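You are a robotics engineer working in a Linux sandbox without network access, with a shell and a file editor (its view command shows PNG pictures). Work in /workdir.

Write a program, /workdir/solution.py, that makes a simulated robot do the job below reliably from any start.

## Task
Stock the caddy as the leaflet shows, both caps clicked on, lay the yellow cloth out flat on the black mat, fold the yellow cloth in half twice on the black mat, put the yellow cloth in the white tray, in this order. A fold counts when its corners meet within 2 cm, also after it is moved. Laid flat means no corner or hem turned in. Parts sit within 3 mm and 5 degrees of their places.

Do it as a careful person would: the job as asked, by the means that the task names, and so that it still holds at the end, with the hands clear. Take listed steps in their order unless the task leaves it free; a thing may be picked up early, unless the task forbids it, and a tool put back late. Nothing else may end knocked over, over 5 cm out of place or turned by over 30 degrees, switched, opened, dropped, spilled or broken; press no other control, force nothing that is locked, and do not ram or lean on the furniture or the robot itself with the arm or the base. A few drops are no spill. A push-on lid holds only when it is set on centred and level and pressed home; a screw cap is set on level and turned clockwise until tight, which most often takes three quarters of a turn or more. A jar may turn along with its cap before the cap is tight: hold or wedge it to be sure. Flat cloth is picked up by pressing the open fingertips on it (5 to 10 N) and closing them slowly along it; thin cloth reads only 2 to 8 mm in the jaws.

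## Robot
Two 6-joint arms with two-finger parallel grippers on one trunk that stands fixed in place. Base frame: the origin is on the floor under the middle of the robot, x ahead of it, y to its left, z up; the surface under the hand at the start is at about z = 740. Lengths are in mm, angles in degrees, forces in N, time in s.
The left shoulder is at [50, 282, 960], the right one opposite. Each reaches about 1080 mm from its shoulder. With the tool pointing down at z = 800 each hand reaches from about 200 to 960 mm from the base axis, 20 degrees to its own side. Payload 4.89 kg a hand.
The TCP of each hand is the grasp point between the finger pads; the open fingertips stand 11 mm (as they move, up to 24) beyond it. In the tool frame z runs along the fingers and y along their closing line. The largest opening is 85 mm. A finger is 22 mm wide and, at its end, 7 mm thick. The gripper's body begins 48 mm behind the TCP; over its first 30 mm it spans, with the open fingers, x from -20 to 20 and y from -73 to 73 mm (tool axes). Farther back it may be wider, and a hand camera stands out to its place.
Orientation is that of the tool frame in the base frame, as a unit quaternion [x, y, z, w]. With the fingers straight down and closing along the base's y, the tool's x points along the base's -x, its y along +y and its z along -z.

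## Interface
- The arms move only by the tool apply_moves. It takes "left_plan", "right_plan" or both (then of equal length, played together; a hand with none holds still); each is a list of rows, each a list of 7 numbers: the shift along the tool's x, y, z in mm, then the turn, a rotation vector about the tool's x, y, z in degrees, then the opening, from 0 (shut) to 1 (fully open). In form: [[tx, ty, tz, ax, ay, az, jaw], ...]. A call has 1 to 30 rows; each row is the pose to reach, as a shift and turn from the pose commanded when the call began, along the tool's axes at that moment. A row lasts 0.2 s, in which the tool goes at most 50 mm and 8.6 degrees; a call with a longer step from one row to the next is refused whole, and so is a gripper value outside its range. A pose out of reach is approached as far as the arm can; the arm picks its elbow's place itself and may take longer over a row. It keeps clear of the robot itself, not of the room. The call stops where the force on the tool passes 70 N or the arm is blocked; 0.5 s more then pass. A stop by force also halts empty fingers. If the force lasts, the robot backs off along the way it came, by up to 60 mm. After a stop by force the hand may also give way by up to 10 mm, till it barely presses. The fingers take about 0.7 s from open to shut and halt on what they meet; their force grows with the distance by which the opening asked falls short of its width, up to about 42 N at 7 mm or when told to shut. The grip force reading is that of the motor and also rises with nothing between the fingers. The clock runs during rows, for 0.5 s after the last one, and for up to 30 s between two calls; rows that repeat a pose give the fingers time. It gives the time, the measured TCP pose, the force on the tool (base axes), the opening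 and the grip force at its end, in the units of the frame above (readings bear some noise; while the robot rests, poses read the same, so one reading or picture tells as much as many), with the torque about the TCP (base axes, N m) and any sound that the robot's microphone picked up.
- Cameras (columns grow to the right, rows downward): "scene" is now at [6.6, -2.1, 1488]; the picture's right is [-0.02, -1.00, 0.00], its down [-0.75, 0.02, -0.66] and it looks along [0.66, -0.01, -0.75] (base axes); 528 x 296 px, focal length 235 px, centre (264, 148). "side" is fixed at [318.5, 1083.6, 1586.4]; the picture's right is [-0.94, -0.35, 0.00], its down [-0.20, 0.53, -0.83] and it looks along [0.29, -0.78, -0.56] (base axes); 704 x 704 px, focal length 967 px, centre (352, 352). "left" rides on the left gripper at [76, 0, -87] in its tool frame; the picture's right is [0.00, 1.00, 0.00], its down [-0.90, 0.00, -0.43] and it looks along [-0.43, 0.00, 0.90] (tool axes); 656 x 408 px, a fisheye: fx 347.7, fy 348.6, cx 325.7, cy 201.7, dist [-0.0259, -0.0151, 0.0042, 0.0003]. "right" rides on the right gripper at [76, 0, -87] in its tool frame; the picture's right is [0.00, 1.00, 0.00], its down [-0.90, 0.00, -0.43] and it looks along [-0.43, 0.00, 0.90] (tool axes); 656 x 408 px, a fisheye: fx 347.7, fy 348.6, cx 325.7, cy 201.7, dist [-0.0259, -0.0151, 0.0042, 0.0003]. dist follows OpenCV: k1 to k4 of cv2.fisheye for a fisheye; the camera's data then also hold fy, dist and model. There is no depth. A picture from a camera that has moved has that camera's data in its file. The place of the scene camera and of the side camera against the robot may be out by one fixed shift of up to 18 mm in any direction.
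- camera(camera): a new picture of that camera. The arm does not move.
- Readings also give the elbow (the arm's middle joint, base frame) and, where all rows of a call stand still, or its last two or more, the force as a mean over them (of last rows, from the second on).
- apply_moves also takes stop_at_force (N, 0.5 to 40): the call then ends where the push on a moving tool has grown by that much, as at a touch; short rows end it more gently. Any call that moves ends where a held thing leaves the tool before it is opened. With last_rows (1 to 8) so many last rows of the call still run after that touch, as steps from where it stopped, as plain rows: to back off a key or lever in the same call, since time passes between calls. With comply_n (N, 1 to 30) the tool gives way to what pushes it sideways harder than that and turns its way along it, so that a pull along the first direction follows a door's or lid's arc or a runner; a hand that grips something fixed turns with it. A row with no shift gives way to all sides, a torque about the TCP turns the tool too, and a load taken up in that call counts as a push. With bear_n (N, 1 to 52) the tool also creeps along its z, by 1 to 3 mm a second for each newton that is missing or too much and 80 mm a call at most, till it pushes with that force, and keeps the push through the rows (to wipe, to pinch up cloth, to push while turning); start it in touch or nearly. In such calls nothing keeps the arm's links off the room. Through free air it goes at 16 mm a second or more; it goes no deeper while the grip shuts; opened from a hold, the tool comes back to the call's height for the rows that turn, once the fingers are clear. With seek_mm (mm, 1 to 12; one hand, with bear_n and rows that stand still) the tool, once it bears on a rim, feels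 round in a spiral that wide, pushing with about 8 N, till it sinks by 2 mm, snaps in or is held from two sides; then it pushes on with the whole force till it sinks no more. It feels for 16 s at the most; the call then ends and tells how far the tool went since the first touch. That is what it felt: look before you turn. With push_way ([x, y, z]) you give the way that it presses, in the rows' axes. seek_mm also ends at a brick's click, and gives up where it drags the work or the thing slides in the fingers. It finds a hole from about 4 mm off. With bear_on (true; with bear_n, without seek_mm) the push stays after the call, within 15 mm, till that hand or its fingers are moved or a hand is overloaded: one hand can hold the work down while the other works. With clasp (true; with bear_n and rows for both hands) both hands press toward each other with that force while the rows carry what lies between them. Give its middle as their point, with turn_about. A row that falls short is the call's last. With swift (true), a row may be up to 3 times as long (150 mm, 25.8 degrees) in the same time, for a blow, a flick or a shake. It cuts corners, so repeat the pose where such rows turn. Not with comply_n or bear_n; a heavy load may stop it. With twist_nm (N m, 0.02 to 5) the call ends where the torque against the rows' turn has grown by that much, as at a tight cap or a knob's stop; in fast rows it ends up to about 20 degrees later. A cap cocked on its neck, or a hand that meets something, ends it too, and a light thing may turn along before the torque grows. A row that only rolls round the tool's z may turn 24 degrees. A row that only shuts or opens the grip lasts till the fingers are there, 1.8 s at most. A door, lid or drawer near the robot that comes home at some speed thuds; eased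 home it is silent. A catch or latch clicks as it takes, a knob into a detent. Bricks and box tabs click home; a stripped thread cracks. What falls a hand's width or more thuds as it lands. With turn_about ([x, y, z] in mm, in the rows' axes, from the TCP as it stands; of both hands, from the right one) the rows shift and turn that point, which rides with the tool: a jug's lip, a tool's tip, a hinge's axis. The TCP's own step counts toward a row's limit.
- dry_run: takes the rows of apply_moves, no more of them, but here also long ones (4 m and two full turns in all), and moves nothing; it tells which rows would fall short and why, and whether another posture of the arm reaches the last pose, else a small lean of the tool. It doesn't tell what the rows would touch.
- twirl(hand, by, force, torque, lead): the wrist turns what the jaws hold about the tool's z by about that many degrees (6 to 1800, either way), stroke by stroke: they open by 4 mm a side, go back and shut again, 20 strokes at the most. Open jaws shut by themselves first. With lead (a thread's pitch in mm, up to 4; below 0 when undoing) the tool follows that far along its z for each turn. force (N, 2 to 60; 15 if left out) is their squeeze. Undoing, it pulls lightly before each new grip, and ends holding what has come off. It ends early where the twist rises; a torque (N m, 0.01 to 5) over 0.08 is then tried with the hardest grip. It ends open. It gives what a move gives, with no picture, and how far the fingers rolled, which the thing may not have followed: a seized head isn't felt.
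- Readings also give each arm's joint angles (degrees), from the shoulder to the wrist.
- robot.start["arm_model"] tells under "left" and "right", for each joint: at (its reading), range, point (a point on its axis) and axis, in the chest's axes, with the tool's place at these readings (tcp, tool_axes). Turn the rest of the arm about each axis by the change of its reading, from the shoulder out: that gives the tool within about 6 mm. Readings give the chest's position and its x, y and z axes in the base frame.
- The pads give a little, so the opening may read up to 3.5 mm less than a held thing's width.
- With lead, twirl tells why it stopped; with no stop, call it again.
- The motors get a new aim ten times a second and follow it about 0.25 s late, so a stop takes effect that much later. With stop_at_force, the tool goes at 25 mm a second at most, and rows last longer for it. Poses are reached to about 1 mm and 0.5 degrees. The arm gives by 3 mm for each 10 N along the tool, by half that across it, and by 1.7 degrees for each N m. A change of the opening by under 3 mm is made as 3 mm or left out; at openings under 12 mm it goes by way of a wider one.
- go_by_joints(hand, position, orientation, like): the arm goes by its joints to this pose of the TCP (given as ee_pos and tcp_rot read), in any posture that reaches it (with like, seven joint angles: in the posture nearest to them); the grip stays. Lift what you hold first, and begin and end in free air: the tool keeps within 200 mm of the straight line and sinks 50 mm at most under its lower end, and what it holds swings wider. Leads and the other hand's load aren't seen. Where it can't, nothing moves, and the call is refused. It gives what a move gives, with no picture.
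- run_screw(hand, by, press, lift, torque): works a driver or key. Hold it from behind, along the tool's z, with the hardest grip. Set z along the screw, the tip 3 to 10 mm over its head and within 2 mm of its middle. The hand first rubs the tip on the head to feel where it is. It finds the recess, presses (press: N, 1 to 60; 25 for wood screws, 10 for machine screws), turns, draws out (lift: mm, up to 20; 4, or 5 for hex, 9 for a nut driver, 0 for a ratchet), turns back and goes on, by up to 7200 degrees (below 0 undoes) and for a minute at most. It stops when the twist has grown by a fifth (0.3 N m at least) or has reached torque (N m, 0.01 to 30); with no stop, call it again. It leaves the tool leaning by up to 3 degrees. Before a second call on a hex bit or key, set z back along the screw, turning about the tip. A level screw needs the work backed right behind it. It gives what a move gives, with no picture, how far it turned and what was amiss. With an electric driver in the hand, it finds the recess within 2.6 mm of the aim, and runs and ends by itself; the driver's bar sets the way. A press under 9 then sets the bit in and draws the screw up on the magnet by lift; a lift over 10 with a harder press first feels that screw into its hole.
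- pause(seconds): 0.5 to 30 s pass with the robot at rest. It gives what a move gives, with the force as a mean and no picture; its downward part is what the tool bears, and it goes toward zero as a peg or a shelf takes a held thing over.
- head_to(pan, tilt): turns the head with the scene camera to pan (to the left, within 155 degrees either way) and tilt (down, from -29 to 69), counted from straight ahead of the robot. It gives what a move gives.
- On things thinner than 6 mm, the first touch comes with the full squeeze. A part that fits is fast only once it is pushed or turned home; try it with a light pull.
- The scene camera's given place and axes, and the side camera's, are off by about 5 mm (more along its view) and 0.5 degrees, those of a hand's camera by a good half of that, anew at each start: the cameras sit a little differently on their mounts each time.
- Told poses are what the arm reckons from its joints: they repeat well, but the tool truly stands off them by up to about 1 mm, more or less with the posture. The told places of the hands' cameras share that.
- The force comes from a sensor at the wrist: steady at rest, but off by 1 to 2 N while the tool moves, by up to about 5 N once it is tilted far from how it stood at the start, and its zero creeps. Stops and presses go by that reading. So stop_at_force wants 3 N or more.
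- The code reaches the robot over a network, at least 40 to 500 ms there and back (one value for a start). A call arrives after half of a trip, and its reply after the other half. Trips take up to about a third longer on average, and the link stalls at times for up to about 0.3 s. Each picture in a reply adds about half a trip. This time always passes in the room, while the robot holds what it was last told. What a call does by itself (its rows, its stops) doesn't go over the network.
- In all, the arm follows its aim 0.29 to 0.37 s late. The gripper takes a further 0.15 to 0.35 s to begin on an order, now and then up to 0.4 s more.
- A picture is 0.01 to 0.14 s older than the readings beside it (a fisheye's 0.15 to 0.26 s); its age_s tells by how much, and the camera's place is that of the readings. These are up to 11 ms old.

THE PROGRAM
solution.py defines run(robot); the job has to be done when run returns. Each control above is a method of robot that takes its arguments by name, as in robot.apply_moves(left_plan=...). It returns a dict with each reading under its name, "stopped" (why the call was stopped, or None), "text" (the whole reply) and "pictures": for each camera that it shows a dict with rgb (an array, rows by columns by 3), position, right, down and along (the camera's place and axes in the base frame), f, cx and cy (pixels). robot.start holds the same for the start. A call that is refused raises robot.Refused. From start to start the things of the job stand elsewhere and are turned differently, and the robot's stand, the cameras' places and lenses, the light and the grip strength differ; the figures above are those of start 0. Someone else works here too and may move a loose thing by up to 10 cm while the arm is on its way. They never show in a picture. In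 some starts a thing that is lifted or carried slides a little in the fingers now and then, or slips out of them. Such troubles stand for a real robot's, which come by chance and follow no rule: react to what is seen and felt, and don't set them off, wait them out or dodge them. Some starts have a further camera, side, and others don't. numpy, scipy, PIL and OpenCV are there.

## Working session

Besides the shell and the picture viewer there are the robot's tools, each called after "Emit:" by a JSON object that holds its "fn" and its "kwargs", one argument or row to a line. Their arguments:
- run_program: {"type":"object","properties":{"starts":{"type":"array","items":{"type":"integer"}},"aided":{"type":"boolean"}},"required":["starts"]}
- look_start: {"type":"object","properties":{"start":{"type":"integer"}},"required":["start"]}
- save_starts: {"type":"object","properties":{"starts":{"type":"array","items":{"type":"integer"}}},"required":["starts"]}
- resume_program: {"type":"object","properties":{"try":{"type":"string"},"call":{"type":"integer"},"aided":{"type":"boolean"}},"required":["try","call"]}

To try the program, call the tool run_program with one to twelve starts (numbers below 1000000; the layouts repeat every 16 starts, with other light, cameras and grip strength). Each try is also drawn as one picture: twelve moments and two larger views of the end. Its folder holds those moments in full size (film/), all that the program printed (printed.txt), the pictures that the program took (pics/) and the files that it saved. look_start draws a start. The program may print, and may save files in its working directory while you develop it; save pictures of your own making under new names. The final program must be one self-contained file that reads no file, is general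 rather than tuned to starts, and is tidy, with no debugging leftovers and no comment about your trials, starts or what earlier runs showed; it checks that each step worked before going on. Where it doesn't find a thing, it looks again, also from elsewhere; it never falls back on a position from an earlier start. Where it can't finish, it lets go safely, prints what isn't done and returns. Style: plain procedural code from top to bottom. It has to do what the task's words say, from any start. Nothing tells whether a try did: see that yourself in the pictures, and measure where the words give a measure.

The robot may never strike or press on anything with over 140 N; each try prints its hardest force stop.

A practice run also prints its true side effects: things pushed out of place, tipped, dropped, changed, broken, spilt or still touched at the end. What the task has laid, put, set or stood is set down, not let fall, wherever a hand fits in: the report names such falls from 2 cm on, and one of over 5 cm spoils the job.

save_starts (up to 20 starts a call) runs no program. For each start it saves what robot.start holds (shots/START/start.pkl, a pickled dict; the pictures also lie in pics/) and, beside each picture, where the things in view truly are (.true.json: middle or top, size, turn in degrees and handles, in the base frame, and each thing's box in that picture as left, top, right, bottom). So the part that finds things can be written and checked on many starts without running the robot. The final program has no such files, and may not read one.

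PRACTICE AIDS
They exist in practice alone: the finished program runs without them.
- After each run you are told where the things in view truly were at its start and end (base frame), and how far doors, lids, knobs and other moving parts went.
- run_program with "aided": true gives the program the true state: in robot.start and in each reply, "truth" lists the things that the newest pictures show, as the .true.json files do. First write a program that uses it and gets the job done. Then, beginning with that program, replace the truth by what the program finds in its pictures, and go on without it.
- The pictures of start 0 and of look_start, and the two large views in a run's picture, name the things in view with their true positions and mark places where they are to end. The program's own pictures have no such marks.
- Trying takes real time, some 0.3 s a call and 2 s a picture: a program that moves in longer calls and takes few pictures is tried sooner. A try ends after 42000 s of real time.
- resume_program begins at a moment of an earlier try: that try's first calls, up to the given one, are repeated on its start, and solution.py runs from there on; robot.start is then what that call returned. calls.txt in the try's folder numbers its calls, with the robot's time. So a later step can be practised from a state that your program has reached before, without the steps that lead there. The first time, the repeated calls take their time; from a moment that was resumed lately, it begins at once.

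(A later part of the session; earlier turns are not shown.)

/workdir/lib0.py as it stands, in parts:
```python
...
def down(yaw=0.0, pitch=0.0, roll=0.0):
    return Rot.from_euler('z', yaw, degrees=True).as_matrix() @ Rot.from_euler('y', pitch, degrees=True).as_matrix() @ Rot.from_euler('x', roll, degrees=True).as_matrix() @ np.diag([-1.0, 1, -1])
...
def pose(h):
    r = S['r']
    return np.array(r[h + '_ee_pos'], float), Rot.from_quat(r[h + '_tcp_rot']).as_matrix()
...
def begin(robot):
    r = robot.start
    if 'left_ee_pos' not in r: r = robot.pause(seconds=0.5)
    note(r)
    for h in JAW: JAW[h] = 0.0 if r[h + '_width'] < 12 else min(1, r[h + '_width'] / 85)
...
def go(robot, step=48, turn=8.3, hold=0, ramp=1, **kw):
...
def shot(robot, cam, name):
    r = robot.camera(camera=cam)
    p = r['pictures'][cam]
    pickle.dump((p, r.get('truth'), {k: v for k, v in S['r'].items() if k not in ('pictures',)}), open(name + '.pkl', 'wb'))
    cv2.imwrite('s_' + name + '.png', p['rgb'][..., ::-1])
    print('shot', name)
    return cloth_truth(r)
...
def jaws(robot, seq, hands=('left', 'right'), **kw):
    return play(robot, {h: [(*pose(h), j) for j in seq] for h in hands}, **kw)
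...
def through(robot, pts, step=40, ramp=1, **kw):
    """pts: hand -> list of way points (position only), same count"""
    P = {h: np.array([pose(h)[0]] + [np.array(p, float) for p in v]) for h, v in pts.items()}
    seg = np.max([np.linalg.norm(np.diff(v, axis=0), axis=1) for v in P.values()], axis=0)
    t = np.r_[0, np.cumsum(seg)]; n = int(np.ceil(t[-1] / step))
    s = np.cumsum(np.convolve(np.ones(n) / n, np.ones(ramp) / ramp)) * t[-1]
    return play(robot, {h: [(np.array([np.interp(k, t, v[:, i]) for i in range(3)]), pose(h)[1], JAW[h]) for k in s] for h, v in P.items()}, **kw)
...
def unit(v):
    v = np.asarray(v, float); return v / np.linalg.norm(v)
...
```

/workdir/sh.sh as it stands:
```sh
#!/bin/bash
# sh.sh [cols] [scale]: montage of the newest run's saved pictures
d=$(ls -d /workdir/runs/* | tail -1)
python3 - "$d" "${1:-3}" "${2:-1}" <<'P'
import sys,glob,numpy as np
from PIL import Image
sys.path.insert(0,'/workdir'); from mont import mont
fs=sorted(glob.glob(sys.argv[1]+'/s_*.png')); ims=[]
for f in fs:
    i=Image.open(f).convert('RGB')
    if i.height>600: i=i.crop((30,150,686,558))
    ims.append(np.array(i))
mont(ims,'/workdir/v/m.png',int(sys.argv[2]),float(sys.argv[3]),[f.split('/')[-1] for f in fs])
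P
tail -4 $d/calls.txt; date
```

View /workdir/v/m.png

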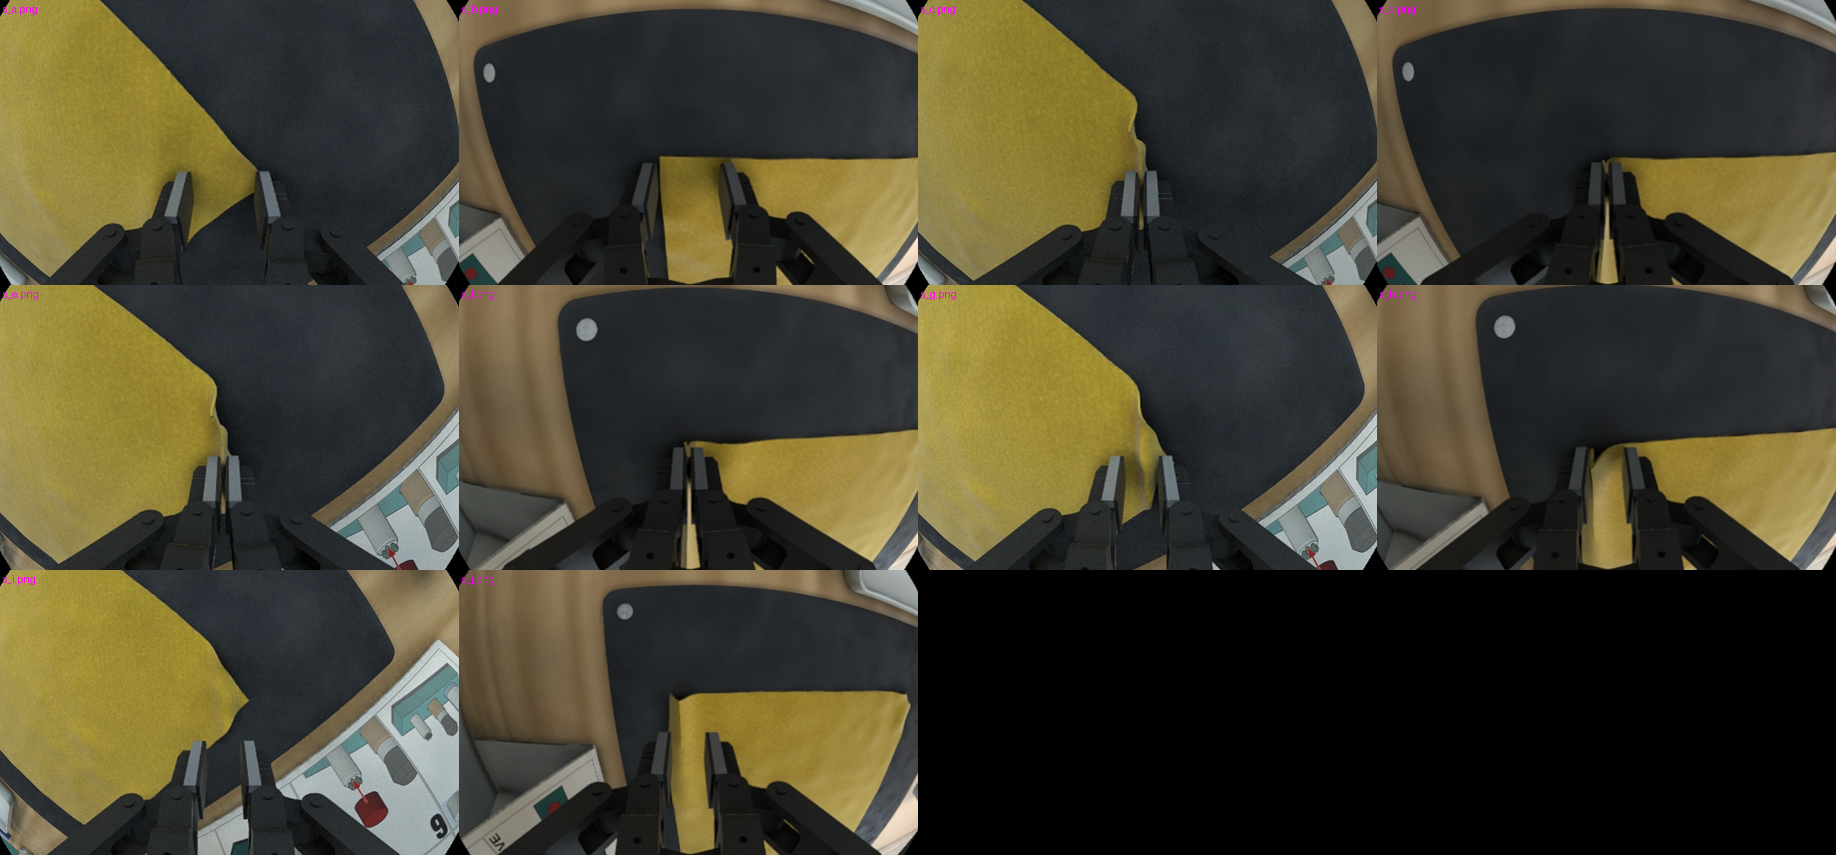

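```bash
cd /workdir; cat lib0.py > solution.py; cat >> solution.py <<'E'

def run(robot):
    begin(robot)
    go(robot, right=([510, -230, 820], down(70, -25), 1))
    go(robot, right=([500, -185, 785], down(70, -25), 1))
    shot(robot, 'right', '0')
    go(robot, right=([600, -200, 900], down(70), 1))
    a = np.array([796 - 22, 89 - 13.]); b = np.array([784 - 17, -199 + 13.])
    wl, wr = 30 / 85, 20 / 85
    go(robot, left=([*a, 900], down(-90), wl), right=([*b, 900], down(88), wr))
    go(robot, left=([*a, 785], None, wl), right=([*b, 785], down(88), wr))
    go(robot, left=([*a, 766], None, wl), right=([*b, 766], down(88), wr), ramp=2)
    jaws(robot, [0])
    shot(robot, 'left', 'c'); shot(robot, 'right', 'd')
    through(robot, {'left': [[*a, 782], [*(a + [45, 0]), 782], [*(a + [50, 0]), 767]], 'right': [[*b, 782], [*(b + [55, 0]), 782], [*(b + [60, 0]), 767]]}, step=15)
    shot(robot, 'left', 'e'); shot(robot, 'right', 'f')
    go(robot, left=(None, None, wl), right=(None, None, wr))
    shot(robot, 'left', 'g'); shot(robot, 'right', 'h')
    l, r = pose('left')[0], pose('right')[0]
    through(robot, {'left': [l + [20, 2, 0], l + [20, 2, 50]], 'right': [r + [16, -2, 0], r + [16, -2, 50]]}, step=10)
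    shot(robot, 'left', 'i'); shot(robot, 'right', 'j')
    go(robot, right=([510, -230, 820], down(70, -25), 1))
    go(robot, right=([570, -185, 785], down(70, -25), 1))
    shot(robot, 'right', 'k')
E
```

```text
(no output)
```

Emit:
{"fn": "resume_program", "kwargs": {
  "try": "011_start0",
  "call": 100,
  "aided": true
}}

```text
start 0: the program ran to its end; ended at 180 s after 22 calls; force stops 0; side effects: none; picture: runs/013_start0/film.png
truly, at the start (base frame, mm): cleaning caddy middle [786.0, 333.0, 756.0], turned 168.0 degrees; screen spray middle [548.0, 345.0, 792.0], turned -125.0 degrees; dusting brush middle [615.0, 269.0, 787.0], turned -102.0 degrees; swab tube middle [493.0, 355.0, 773.0], turned 165.0 degrees; spray cap middle [620.0, 320.0, 754.0], turned 44.0 degrees; swab tube top middle [571.0, 399.0, 750.0], turned -161.0 degrees; yellow cloth middle [924.0, -416.0, 759.0], its own corners [[915.0, -433.0, 741.0], [1016.0, -378.0, 741.0], [949.0, -463.0, 773.0], [812.0, -466.0, 741.0]], 23% lying open; black mat top [683.0, -21.0, 742.0], turned -91.0 degrees; white tray top [604.0, -384.0, 744.0], turned -91.0 degrees; white tray middle [604.0, -384.0, 752.0], turned -91.0 degrees; bit packet middle [669.0, -566.0, 748.0], turned -5.0 degrees; pick tin middle [764.0, -568.0, 748.0], turned -91.0 degrees; battery packet middle [549.0, -563.0, 748.0], turned 2.0 degrees; teal kit box inner wall middle [641.0, -689.0, 741.0], turned to -0.0 degrees (shut 90.0, open 0.0); teal kit box wall top middle [640.0, -718.0, 741.0], turned to -0.0 degrees (shut 90.0, open 0.0); teal kit box front wall middle [640.0, -747.0, 741.0], turned to -0.0 degrees (shut 90.0, open 0.0)
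truly, at the end (base frame, mm): cleaning caddy middle [786.0, 333.0, 756.0], turned 168.0 degrees; screen spray middle [548.0, 345.0, 792.0], turned -125.0 degrees; dusting brush middle [615.0, 269.0, 787.0], turned -102.0 degrees; swab tube middle [493.0, 355.0, 773.0], turned 165.0 degrees; spray cap middle [620.0, 320.0, 754.0], turned 44.0 degrees; swab tube top middle [571.0, 399.0, 750.0], turned -161.0 degrees; yellow cloth middle [688.0, -19.0, 743.0], its own corners [[583.0, 164.0, 743.0], [526.0, -118.0, 743.0], [796.0, -200.0, 743.0], [862.0, 83.0, 743.0]], 100% lying open; black mat top [683.0, -21.0, 742.0], turned -91.0 degrees; leaflet middle [1033.0, 67.0, 873.0], turned -91.0 degrees; white tray middle [604.0, -384.0, 752.0], turned -91.0 degrees; battery packet middle [549.0, -563.0, 748.0], turned 2.0 degrees; pick tin middle [764.0, -568.0, 748.0], turned -91.0 degrees
truly, parts that move: teal kit box inner wall turns from 90 (shut) to 0 (open) degrees: -0 at the start, -0 to -0 on the way, -0 at the end; teal kit box wall top turns from 90 (shut) to 0 (open) degrees: -0 at the start, -0 to -0 on the way, -0 at the end; teal kit box front wall turns from 90 (shut) to 0 (open) degrees: -0 at the start, -0 to -0 on the way, -0 at the end
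 t 152.8 None ('right', [509.6, -229.5, 820.2], [0.9, 0.9, -0.6], 85.2, 0.0)
go 2 rows 0.9s t 154.1 None ('right', [499.2, -186.0, 784.5], [-0.2, 0.3, -0.7], 85.2, 0.1)
shot 0
   cloth [[503, 119, 743], [503, -163, 743], [784, -199, 743], [796, 89, 743]] 0.99 751.0 {}
go 4 rows 1.7s t 156.9 None ('right', [600.9, -200.3, 899.4], [0.1, 0.2, -0.2], 85.2, 0.0)
go 9 rows 2.5s t 160.4 None ('left', [771.6, 76.2, 899.8], [-0.6, -0.1, 0.0], 29.5, 0.0) ('right', [767.2, -186.7, 901.0], [0.4, -0.5, -0.4], 20.5, 0.0)
go 3 rows 1.0s t 161.8 None ('left', [775.1, 76.6, 785.6], [-0.5, 0.0, 0.2], 29.5, 0.0) ('right', [766.4, -186.1, 785.2], [-0.2, -0.1, 0.5], 20.5, 0.1)
go 2 rows 2.2s t 163.0 None ('left', [773.9, 75.9, 767.8], [-1.7, 1.2, 5.9], 30.0, 0.1) ('right', [767.7, -186.1, 768.1], [0.0, 0.3, 4.9], 20.5, 0.6)
go 1 rows 8.9s t 165.1 None ('left', [774.0, 75.6, 768.9], [-1.5, 0.5, 7.2], 7.2, 30.4) ('right', [767.8, -186.0, 767.9], [0.2, -0.2, 3.8], 0.0, 33.9)
shot c
   cloth [[522, 126, 743], [510, -159, 743], [784, -200, 743], [791, 84, 743]] 0.97 756.0 {}
shot d
   cloth [[522, 126, 743], [510, -159, 743], [784, -200, 743], [791, 84, 743]] 0.97 756.0 {}
go 6 rows 7.3s t 167.9 None ('left', [824.1, 75.9, 769.2], [-2.7, 0.7, 10.8], 2.8, 11.8) ('right', [826.8, -186.2, 766.2], [-0.2, 0.1, 2.4], 0.0, 33.6)
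shot e
   cloth [[575, 159, 743], [523, -122, 743], [792, -200, 743], [837, 79, 743]] 0.98 753.0 {}
shot f
   cloth [[575, 159, 743], [523, -122, 743], [792, -200, 743], [837, 79, 743]] 0.98 753.0 {}
go 1 rows 5.1s t 171.0 None ('left', [823.6, 75.9, 770.5], [-0.7, 0.4, 0.0], 29.5, 0.1) ('right', [827.2, -186.2, 766.4], [1.7, -0.2, 2.8], 20.0, 0.0)
shot g
   cloth [[575, 159, 743], [523, -122, 743], [793, -200, 743], [845, 81, 743]] 0.98 753.0 {}
shot h
   cloth [[575, 159, 743], [523, -122, 743], [793, -200, 743], [845, 81, 743]] 0.98 753.0 {}
go 8 rows 4.2s t 174.2 None ('left', [843.6, 78.5, 813.5], [-0.4, 0.1, 0.0], 29.5, 0.1) ('right', [842.9, -188.1, 814.7], [0.8, -0.1, -1.0], 20.0, 0.0)
shot i
   cloth [[583, 164, 743], [526, -118, 743], [796, -200, 743], [862, 83, 743]] 1.0 754.0 {}
shot j
   cloth [[583, 164, 743], [526, -118, 743], [796, -200, 743], [862, 83, 743]] 1.0 754.0 {}
go 7 rows 1.8s t 178.1 None ('right', [510.3, -230.1, 819.2], [0.5, 1.0, -0.3], 85.2, 0.0)
go 2 rows 0.7s t 179.3 None ('right', [570.4, -184.2, 785.0], [0.1, 0.6, -0.9], 85.2, 0.0)
shot k
   cloth [[583, 164, 743], [526, -118, 743], [796, -200, 743], [862, 83, 743]] 1.0 754.0 {}
```

```bash
cd /workdir; ./sh.sh 4 0.7
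```

```text
119 174.9 s camera
120 178.1 s apply_moves
121 179.3 s apply_moves
122 179.6 s camera
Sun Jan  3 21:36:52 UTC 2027
```

View /workdir/v/m.png

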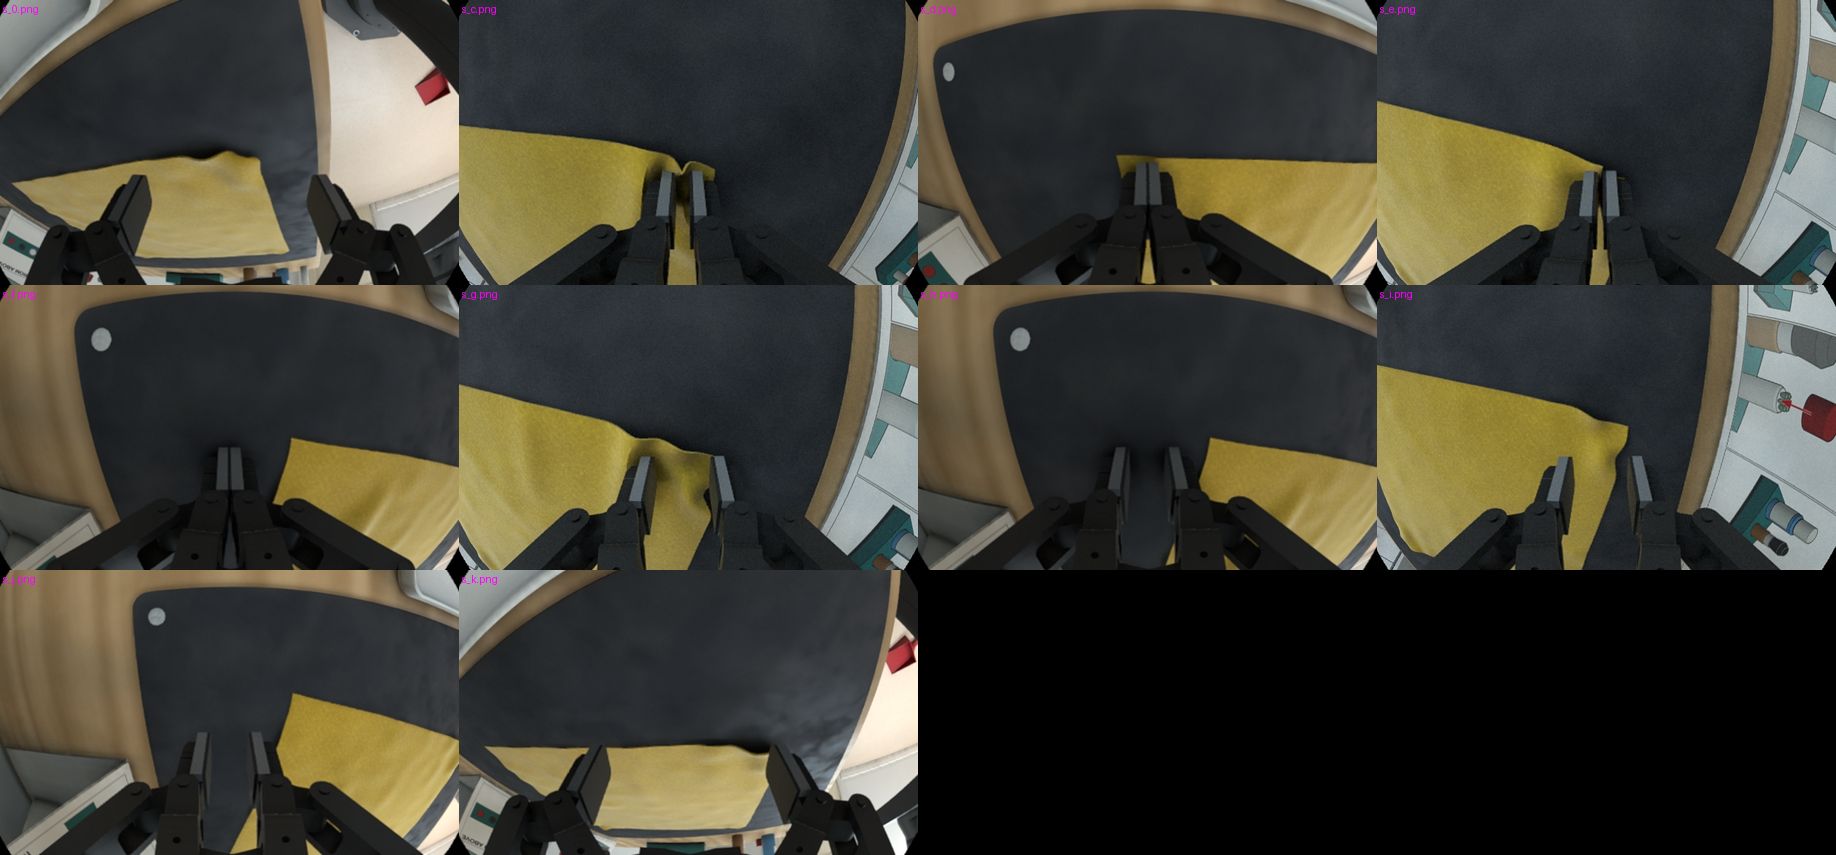

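```bash
cd /workdir; cat lib0.py > solution.py; cat >> solution.py <<'E'

def arc(a, b, z0, z1, h, n=10):
    t = np.linspace(0, np.pi, n + 1)[1:]
    return [[*(a + (b - a) * (1 - np.cos(k)) / 2), z0 + (z1 - z0) * k / np.pi + h * np.sin(k)] for k in t]
def run(robot):
    begin(robot)
    a = np.array([854 - 13, 96 - 14.]); b = np.array([858 - 13, -191 + 14.])
    go(robot, left=([*a, 790], down(-90), .4), right=([*b, 790], down(90), .4))
    go(robot, left=([*a, 766], None, .4), right=([*b, 766], None, .4), ramp=2)
    jaws(robot, [0])
    shot(robot, 'left', 'a'); C = shot(robot, 'right', 'b')
    m = (C[0, :2] + C[1, :2]) / 2; e = unit(C[0, :2] - C[1, :2]); d = np.linalg.norm(a - b) / 2 - 1
    a2 = m + e * d + [15, 0]; b2 = m - e * d + [15, 0]
    through(robot, {'left': arc(a, a2, 768, 776, 105), 'right': arc(b, b2, 768, 776, 105)}, step=30, ramp=2)
    shot(robot, 'left', 'c'); shot(robot, 'right', 'd')
    jaws(robot, [.4])
    shot(robot, 'left', 'e'); shot(robot, 'right', 'f')
    through(robot, {'left': [[*a2, 790], [*a2, 810], [*a2, 830]], 'right': [[*b2, 772], [*(b2 - [45, 0]), 772], [*(b2 - [45, 0]), 830]]}, step=15)
    shot(robot, 'left', 'g'); C = shot(robot, 'right', 'h')
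    go(robot, left=([600, 330, 1000], down(-30), 1), right=([640, -60, 1000], down(20, 5), 1))
    shot(robot, 'right', 'i')
E
```

```text
(no output)
```

Emit:
{"fn": "resume_program", "kwargs": {
  "try": "012_start0",
  "call": 115,
  "aided": true
}}

```text
start 0: the program ran to its end; ended at 189 s after 16 calls; force stops 0; side effects: none; picture: runs/014_start0/film.png
truly, at the start (base frame, mm): cleaning caddy middle [786.0, 333.0, 756.0], turned 168.0 degrees; screen spray middle [548.0, 345.0, 792.0], turned -125.0 degrees; dusting brush middle [615.0, 269.0, 787.0], turned -102.0 degrees; swab tube middle [493.0, 355.0, 773.0], turned 165.0 degrees; spray cap middle [620.0, 320.0, 754.0], turned 44.0 degrees; swab tube top middle [571.0, 399.0, 750.0], turned -161.0 degrees; yellow cloth middle [924.0, -416.0, 759.0], its own corners [[915.0, -433.0, 741.0], [1016.0, -378.0, 741.0], [949.0, -463.0, 773.0], [812.0, -466.0, 741.0]], 23% lying open; black mat top [683.0, -21.0, 742.0], turned -91.0 degrees; white tray top [604.0, -384.0, 744.0], turned -91.0 degrees; white tray middle [604.0, -384.0, 752.0], turned -91.0 degrees; bit packet middle [669.0, -566.0, 748.0], turned -5.0 degrees; pick tin middle [764.0, -568.0, 748.0], turned -91.0 degrees; battery packet middle [549.0, -563.0, 748.0], turned 2.0 degrees; teal kit box inner wall middle [641.0, -689.0, 741.0], turned to -0.0 degrees (shut 90.0, open 0.0); teal kit box wall top middle [640.0, -718.0, 741.0], turned to -0.0 degrees (shut 90.0, open 0.0); teal kit box front wall middle [640.0, -747.0, 741.0], turned to -0.0 degrees (shut 90.0, open 0.0)
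truly, at the end (base frame, mm): cleaning caddy middle [786.0, 333.0, 756.0], turned 168.0 degrees; screen spray middle [548.0, 345.0, 792.0], turned -125.0 degrees; dusting brush middle [615.0, 269.0, 787.0], turned -102.0 degrees; swab tube middle [493.0, 355.0, 773.0], turned 165.0 degrees; spray cap middle [620.0, 320.0, 754.0], turned 44.0 degrees; swab tube top middle [571.0, 399.0, 750.0], turned -161.0 degrees; yellow cloth middle [639.0, -40.0, 745.0], its own corners [[574.0, 103.0, 743.0], [606.0, -179.0, 743.0], [585.0, -182.0, 749.0], [604.0, 108.0, 750.0]], 47% lying open; black mat top [683.0, -21.0, 742.0], turned -91.0 degrees; white tray top [604.0, -384.0, 744.0], turned -91.0 degrees; white tray middle [604.0, -384.0, 752.0], turned -91.0 degrees; leaflet middle [1033.0, 67.0, 873.0], turned -91.0 degrees
truly, parts that move: teal kit box inner wall turns from 90 (shut) to 0 (open) degrees: -0 at the start, -0 to -0 on the way, -0 at the end; teal kit box wall top turns from 90 (shut) to 0 (open) degrees: -0 at the start, -0 to -0 on the way, -0 at the end; teal kit box front wall turns from 90 (shut) to 0 (open) degrees: -0 at the start, -0 to -0 on the way, -0 at the end
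go 6 rows 1.3s t 170.8 None ('left', [841.2, 81.6, 790.1], [-0.4, -0.1, 0.0], 34.5, 0.0) ('right', [844.9, -175.9, 790.8], [0.4, -0.3, -0.1], 34.5, 0.1)
go 2 rows 2.6s t 172.1 None ('left', [840.6, 81.9, 767.4], [-0.6, 0.7, 3.8], 34.5, 0.4) ('right', [845.7, -177.3, 766.7], [0.3, 0.4, 2.1], 34.5, 0.5)
go 1 rows 9.1s t 174.5 None ('left', [840.3, 81.7, 768.5], [-0.2, -0.4, 3.7], 2.5, 42.1) ('right', [845.7, -177.4, 767.7], [0.0, 0.0, 3.3], 2.5, 42.2)
shot a
   cloth [[576, 105, 743], [599, -179, 743], [845, -190, 744], [841, 97, 743]] 0.94 757.0 {}
shot b
   cloth [[576, 105, 743], [599, -179, 743], [845, -190, 744], [841, 97, 743]] 0.94 757.0 {}
go 14 rows 16.4s t 178.9 None ('left', [592.2, 91.4, 773.9], [-0.2, -1.1, 0.9], 2.5, 42.0) ('right', [612.3, -165.9, 773.2], [0.5, 0.4, -0.1], 2.5, 42.2)
shot c
   cloth [[575, 104, 743], [609, -180, 743], [612, -179, 749], [592, 107, 749]] 0.45 763.0 {}
shot d
   cloth [[575, 104, 743], [609, -180, 743], [612, -179, 749], [592, 107, 749]] 0.45 763.0 {}
go 1 rows 7.0s t 181.3 None ('left', [591.9, 91.6, 774.2], [-0.3, -0.4, 0.4], 34.5, 0.1) ('right', [612.4, -165.8, 773.4], [0.9, 0.5, 0.0], 34.5, 0.1)
shot e
   cloth [[574, 103, 743], [607, -179, 743], [610, -179, 748], [604, 108, 750]] 0.45 761.0 {}
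shot f
   cloth [[574, 103, 743], [607, -179, 743], [610, -179, 748], [604, 108, 750]] 0.45 761.0 {}
go 8 rows 5.2s t 184.5 None ('left', [592.6, 90.8, 829.6], [-0.1, -0.1, -0.3], 34.5, 0.1) ('right', [567.7, -165.1, 829.9], [1.5, -0.1, -1.1], 34.5, 0.0)
shot g
   cloth [[574, 103, 743], [606, -179, 743], [585, -182, 749], [604, 108, 750]] 0.47 760.0 {}
shot h
   cloth [[574, 103, 743], [606, -179, 743], [585, -182, 749], [604, 108, 750]] 0.47 760.0 {}
go 9 rows 1.5s t 188.1 None ('left', [599.5, 329.4, 1001.4], [-0.5, 0.0, -0.2], 85.2, 0.0) ('right', [638.8, -60.2, 1000.4], [0.3, -0.5, -0.2], 85.2, 0.0)
shot i
   cloth [[574, 103, 743], [606, -179, 743], [585, -182, 749], [604, 108, 750]] 0.47 760.0 {}
```

```bash
cd /workdir; ./sh.sh 3 0.8
```

```text
128 184.8 s camera
129 185.2 s camera
130 188.1 s apply_moves
131 188.3 s camera
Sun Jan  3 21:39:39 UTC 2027
```

View /workdir/v/m.png

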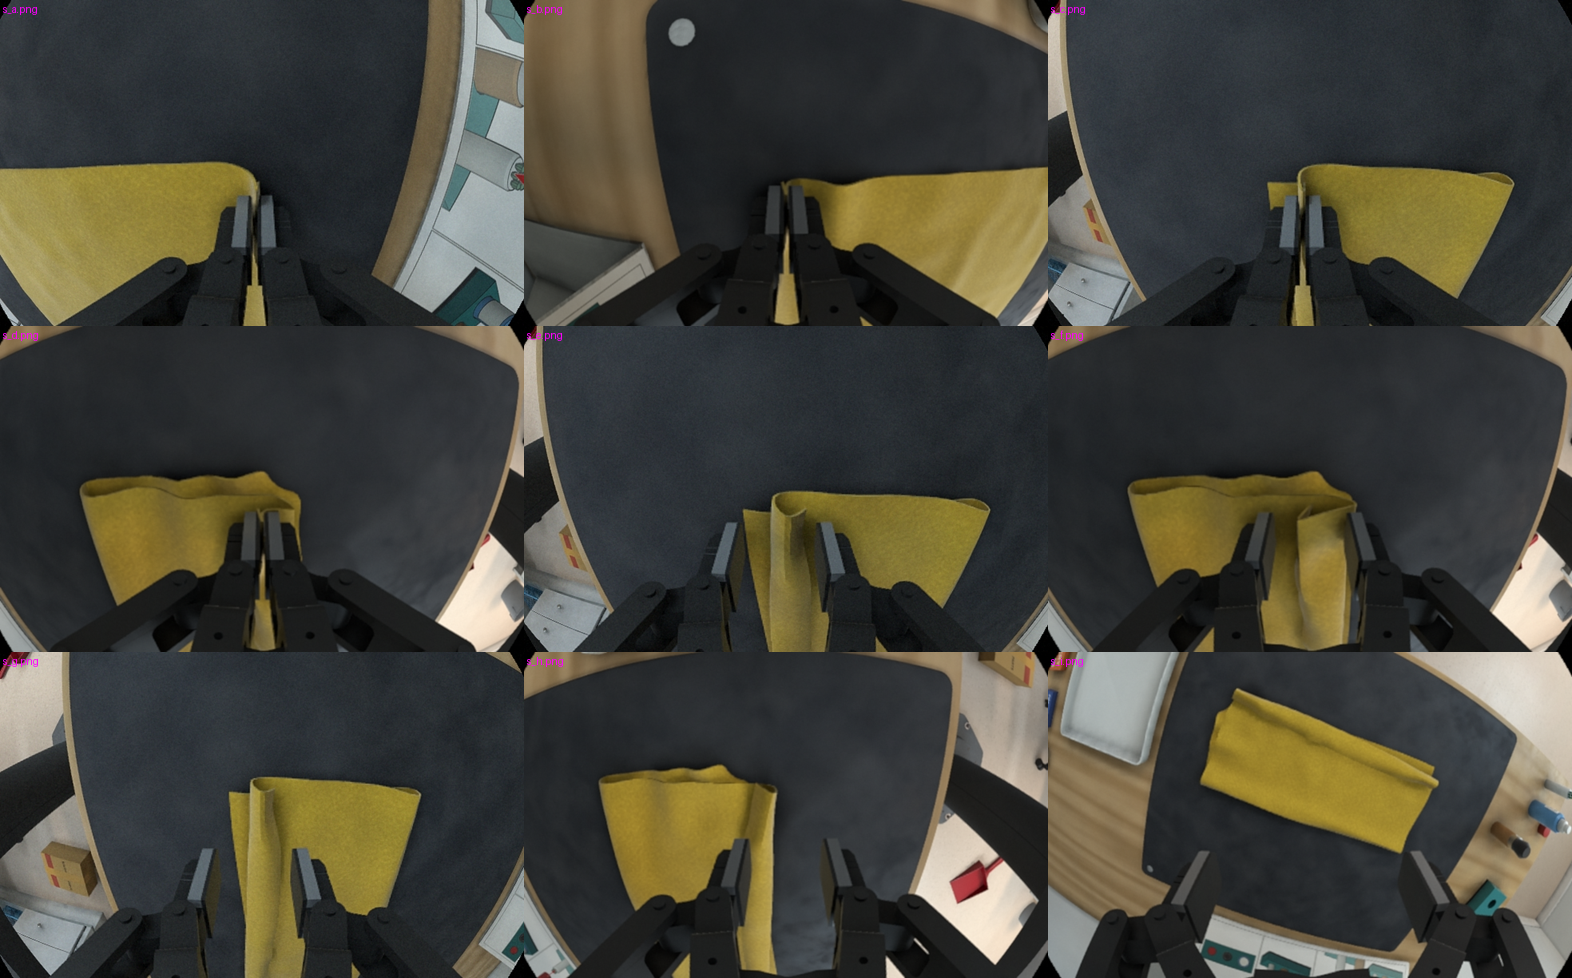

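```bash
cd /workdir && ls -la && cat lib0.py && cat sh.sh && ls runs 2>/dev/null
```

```text
total 64
drwxr-xr-x  7 agent agent 4096 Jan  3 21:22 .
drwxr-xr-x 22 root  root  4096 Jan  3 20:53 ..
-rw-r--r--  1 agent agent 2301 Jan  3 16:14 kin.py
-rw-r--r--  1 agent agent 5723 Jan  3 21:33 lib0.py
-rw-r--r--  1 agent agent  777 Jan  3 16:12 mont.py
drwxr-xr-x  2 agent agent 4096 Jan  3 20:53 pics
drwxr-xr-x 16 agent agent 4096 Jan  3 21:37 runs
-rwxr-xr-x  1 agent agent  562 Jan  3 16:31 sh.sh
drwxr-xr-x 18 agent agent 4096 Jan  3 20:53 shots
-rw-r--r--  1 agent agent 6984 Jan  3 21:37 solution.py
drwxr-xr-x  3 agent agent 4096 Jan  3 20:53 start0
-rw-r--r--  1 agent agent  886 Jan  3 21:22 top.py
-rw-r--r--  1 agent agent  340 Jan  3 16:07 tr.py
drwxr-xr-x  2 agent agent 4096 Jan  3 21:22 v
import pickle, time
import numpy as np, cv2
from scipy.spatial.transform import Rotation as Rot

S = {}
def down(yaw=0.0, pitch=0.0, roll=0.0):
    return Rot.from_euler('z', yaw, degrees=True).as_matrix() @ Rot.from_euler('y', pitch, degrees=True).as_matrix() @ Rot.from_euler('x', roll, degrees=True).as_matrix() @ np.diag([-1.0, 1, -1])
def aim(az, dip, roll=0):
    return down(az, -(90 - dip)) @ Rot.from_euler('z', roll, degrees=True).as_matrix()
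def note(r):
    S['r'] = r
    return r
def pose(h):
    r = S['r']
    return np.array(r[h + '_ee_pos'], float), Rot.from_quat(r[h + '_tcp_rot']).as_matrix()
JAW = {'left': 1.0, 'right': 1.0}
def begin(robot):
    r = robot.start
    if 'left_ee_pos' not in r: r = robot.pause(seconds=0.5)
    note(r)
    for h in JAW: JAW[h] = 0.0 if r[h + '_width'] < 12 else min(1, r[h + '_width'] / 85)
def play(robot, paths, **kw):
    """paths: hand -> list of (p, R, jaw)"""
    n = len(next(iter(paths.values())))
    for a in range(0, n, 30):
        plans = {}
        for h, P in paths.items():
            p0, R0 = pose(h) if a == 0 else P[a - 1][:2]
            plans[h + '_plan'] = [[*map(float, R0.T @ (p - p0)), *map(float, Rot.from_matrix(R0.T @ R).as_rotvec(degrees=True)), float(j)] for p, R, j in P[a:a + 30]]
            JAW[h] = P[-1][2]
        t0 = time.time()
        r = note(robot.apply_moves(**plans, **kw))
        print('go', n, 'rows', '%.1fs' % (time.time() - t0), 't', r['time_s'], r['stopped'], *[(h, r[h + '_ee_pos'], r[h + '_force'], r[h + '_width'], r[h + '_finger_force']) for h in paths])
        for k in r:
            if not k.startswith(('left_', 'right_', 'chest', 'head', 'time_s', 'text', 'stopped', 'truth', 'pictures')) and 'joints allow' not in k: print('   !!', k, r[k])
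    return r
def go(robot, step=48, turn=8.3, hold=0, ramp=1, **kw):
    goals = {h: kw.pop(h) for h in ('left', 'right') if h in kw}
    n = 1; d = {}
    for h, g in goals.items():
        p0, R0 = pose(h)
        p, R, j = g
        p = p0 if p is None else np.array(p, float); R = R0 if R is None else R
        j = JAW[h] if j is None else j
        w = Rot.from_matrix(R0.T @ R).as_rotvec()
        d[h] = p0, R0, p - p0, w, j
        n = max(n, int(np.ceil(np.linalg.norm(p - p0) / step)), int(np.ceil(np.degrees(np.linalg.norm(w)) / turn)))
    s = np.r_[np.cumsum(np.convolve(np.ones(n) / n, np.ones(ramp) / ramp)), np.ones(hold)]
    return play(robot, {h: [(p0 + t * k, R0 @ Rot.from_rotvec(w * k).as_matrix(), j) for k in s] for h, (p0, R0, t, w, j) in d.items()}, **kw)
def shot(robot, cam, name):
    r = robot.camera(camera=cam)
    p = r['pictures'][cam]
    pickle.dump((p, r.get('truth'), {k: v for k, v in S['r'].items() if k not in ('pictures',)}), open(name + '.pkl', 'wb'))
    cv2.imwrite('s_' + name + '.png', p['rgb'][..., ::-1])
    print('shot', name)
    return cloth_truth(r)
def cloth_truth(r):
    for t in r.get('truth') or []:
        if t['name'] == 'yellow cloth':
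            print('   cloth', np.array(t['own_corners']).astype(int).tolist(), t['lies_open'], t['top_z'], {k: v for k, v in t.items() if k not in ('name', 'centre', 'corners', 'top_z', 'own_corners', 'lies_open', 'box')})
            return np.array(t['own_corners'])
def jaws(robot, seq, hands=('left', 'right'), **kw):
    return play(robot, {h: [(*pose(h), j) for j in seq] for h in hands}, **kw)
def spin(robot, h, deg, ramp=5, rate=20):
    p, R = pose(h); n = int(np.ceil(abs(deg) / rate))
    s = np.cumsum(np.convolve(np.ones(n) / n, np.ones(ramp) / ramp))
    return play(robot, {h: [(p, Rot.from_euler('z', deg * k, degrees=True).as_matrix() @ R, JAW[h]) for k in s]})
def tip(w):
    return 11 + np.sqrt(57.15 ** 2 - (w / 2 - 5.8) ** 2) - 43.8
def through(robot, pts, step=40, ramp=1, **kw):
    """pts: hand -> list of way points (position only), same count"""
    P = {h: np.array([pose(h)[0]] + [np.array(p, float) for p in v]) for h, v in pts.items()}
    seg = np.max([np.linalg.norm(np.diff(v, axis=0), axis=1) for v in P.values()], axis=0)
    t = np.r_[0, np.cumsum(seg)]; n = int(np.ceil(t[-1] / step))
    s = np.cumsum(np.convolve(np.ones(n) / n, np.ones(ramp) / ramp)) * t[-1]
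    return play(robot, {h: [(np.array([np.interp(k, t, v[:, i]) for i in range(3)]), pose(h)[1], JAW[h]) for k in s] for h, v in P.items()}, **kw)
def touch(robot, hands, depth=15, force=4):
    return go(robot, step=4, stop_at_force=force, **{h: (pose(h)[0] - [0, 0, depth], None, None) for h in hands})
def pinch(robot, hands, w0, n=4, press=0):
    ws = np.linspace(w0, 0, n + 1)[1:]
    return play(robot, {h: [(pose(h)[0] + [0, 0, tip(w) - tip(w0) + press], pose(h)[1], w / 85) for k, w in enumerate(list(ws) + [0, 0, 0, 0])] for h in hands})
def project(pic, P):
    d = (np.asarray(P, float) - pic['position']) @ np.array([pic['right'], pic['down'], pic['along']]).T
    if pic.get('model') != 'fisheye':
        z = np.maximum(d[..., 2], 1e-3)
        return np.stack([pic['cx'] + pic['f'] * d[..., 0] / z, pic['cy'] + pic['f'] * d[..., 1] / z], -1)
    r = np.maximum(np.hypot(d[..., 0], d[..., 1]), 1e-9); t = np.arctan2(r, d[..., 2]); k = pic['dist']
    s = t * (1 + k[0] * t ** 2 + k[1] * t ** 4 + k[2] * t ** 6 + k[3] * t ** 8) / r
    return np.stack([pic['cx'] + pic['f'] * s * d[..., 0], pic['cy'] + pic['fy'] * s * d[..., 1]], -1)
def ortho(pic, c, half, z, mm=1.0):
    a = np.arange(-half, half, mm)
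    X, Y = np.meshgrid(c[0] - a, c[1] - a, indexing='ij')
    uv = project(pic, np.stack([X, Y, np.full_like(X, z)], -1)).astype(np.float32)
    return cv2.remap(pic['rgb'], uv[..., 0], uv[..., 1], cv2.INTER_LINEAR)
def unit(v):
    v = np.asarray(v, float); return v / np.linalg.norm(v)
def azi(v): return np.degrees(np.arctan2(v[1], v[0]))
#!/bin/bash
# sh.sh [cols] [scale]: montage of the newest run's saved pictures
d=$(ls -d /workdir/runs/* | tail -1)
python3 - "$d" "${1:-3}" "${2:-1}" <<'P'
import sys,glob,numpy as np
from PIL import Image
sys.path.insert(0,'/workdir'); from mont import mont
fs=sorted(glob.glob(sys.argv[1]+'/s_*.png')); ims=[]
for f in fs:
    i=Image.open(f).convert('RGB')
    if i.height>600: i=i.crop((30,150,686,558))
    ims.append(np.array(i))
mont(ims,'/workdir/v/m.png',int(sys.argv[2]),float(sys.argv[3]),[f.split('/')[-1] for f in fs])
P
tail -4 $d/calls.txt; date
002_start0
003_start0
003_start2
004_start0
005_start0
006_start0
007_start0
008_start0
009_start0
010_start0
011_start0
012_start0
013_start0
014_start0
```

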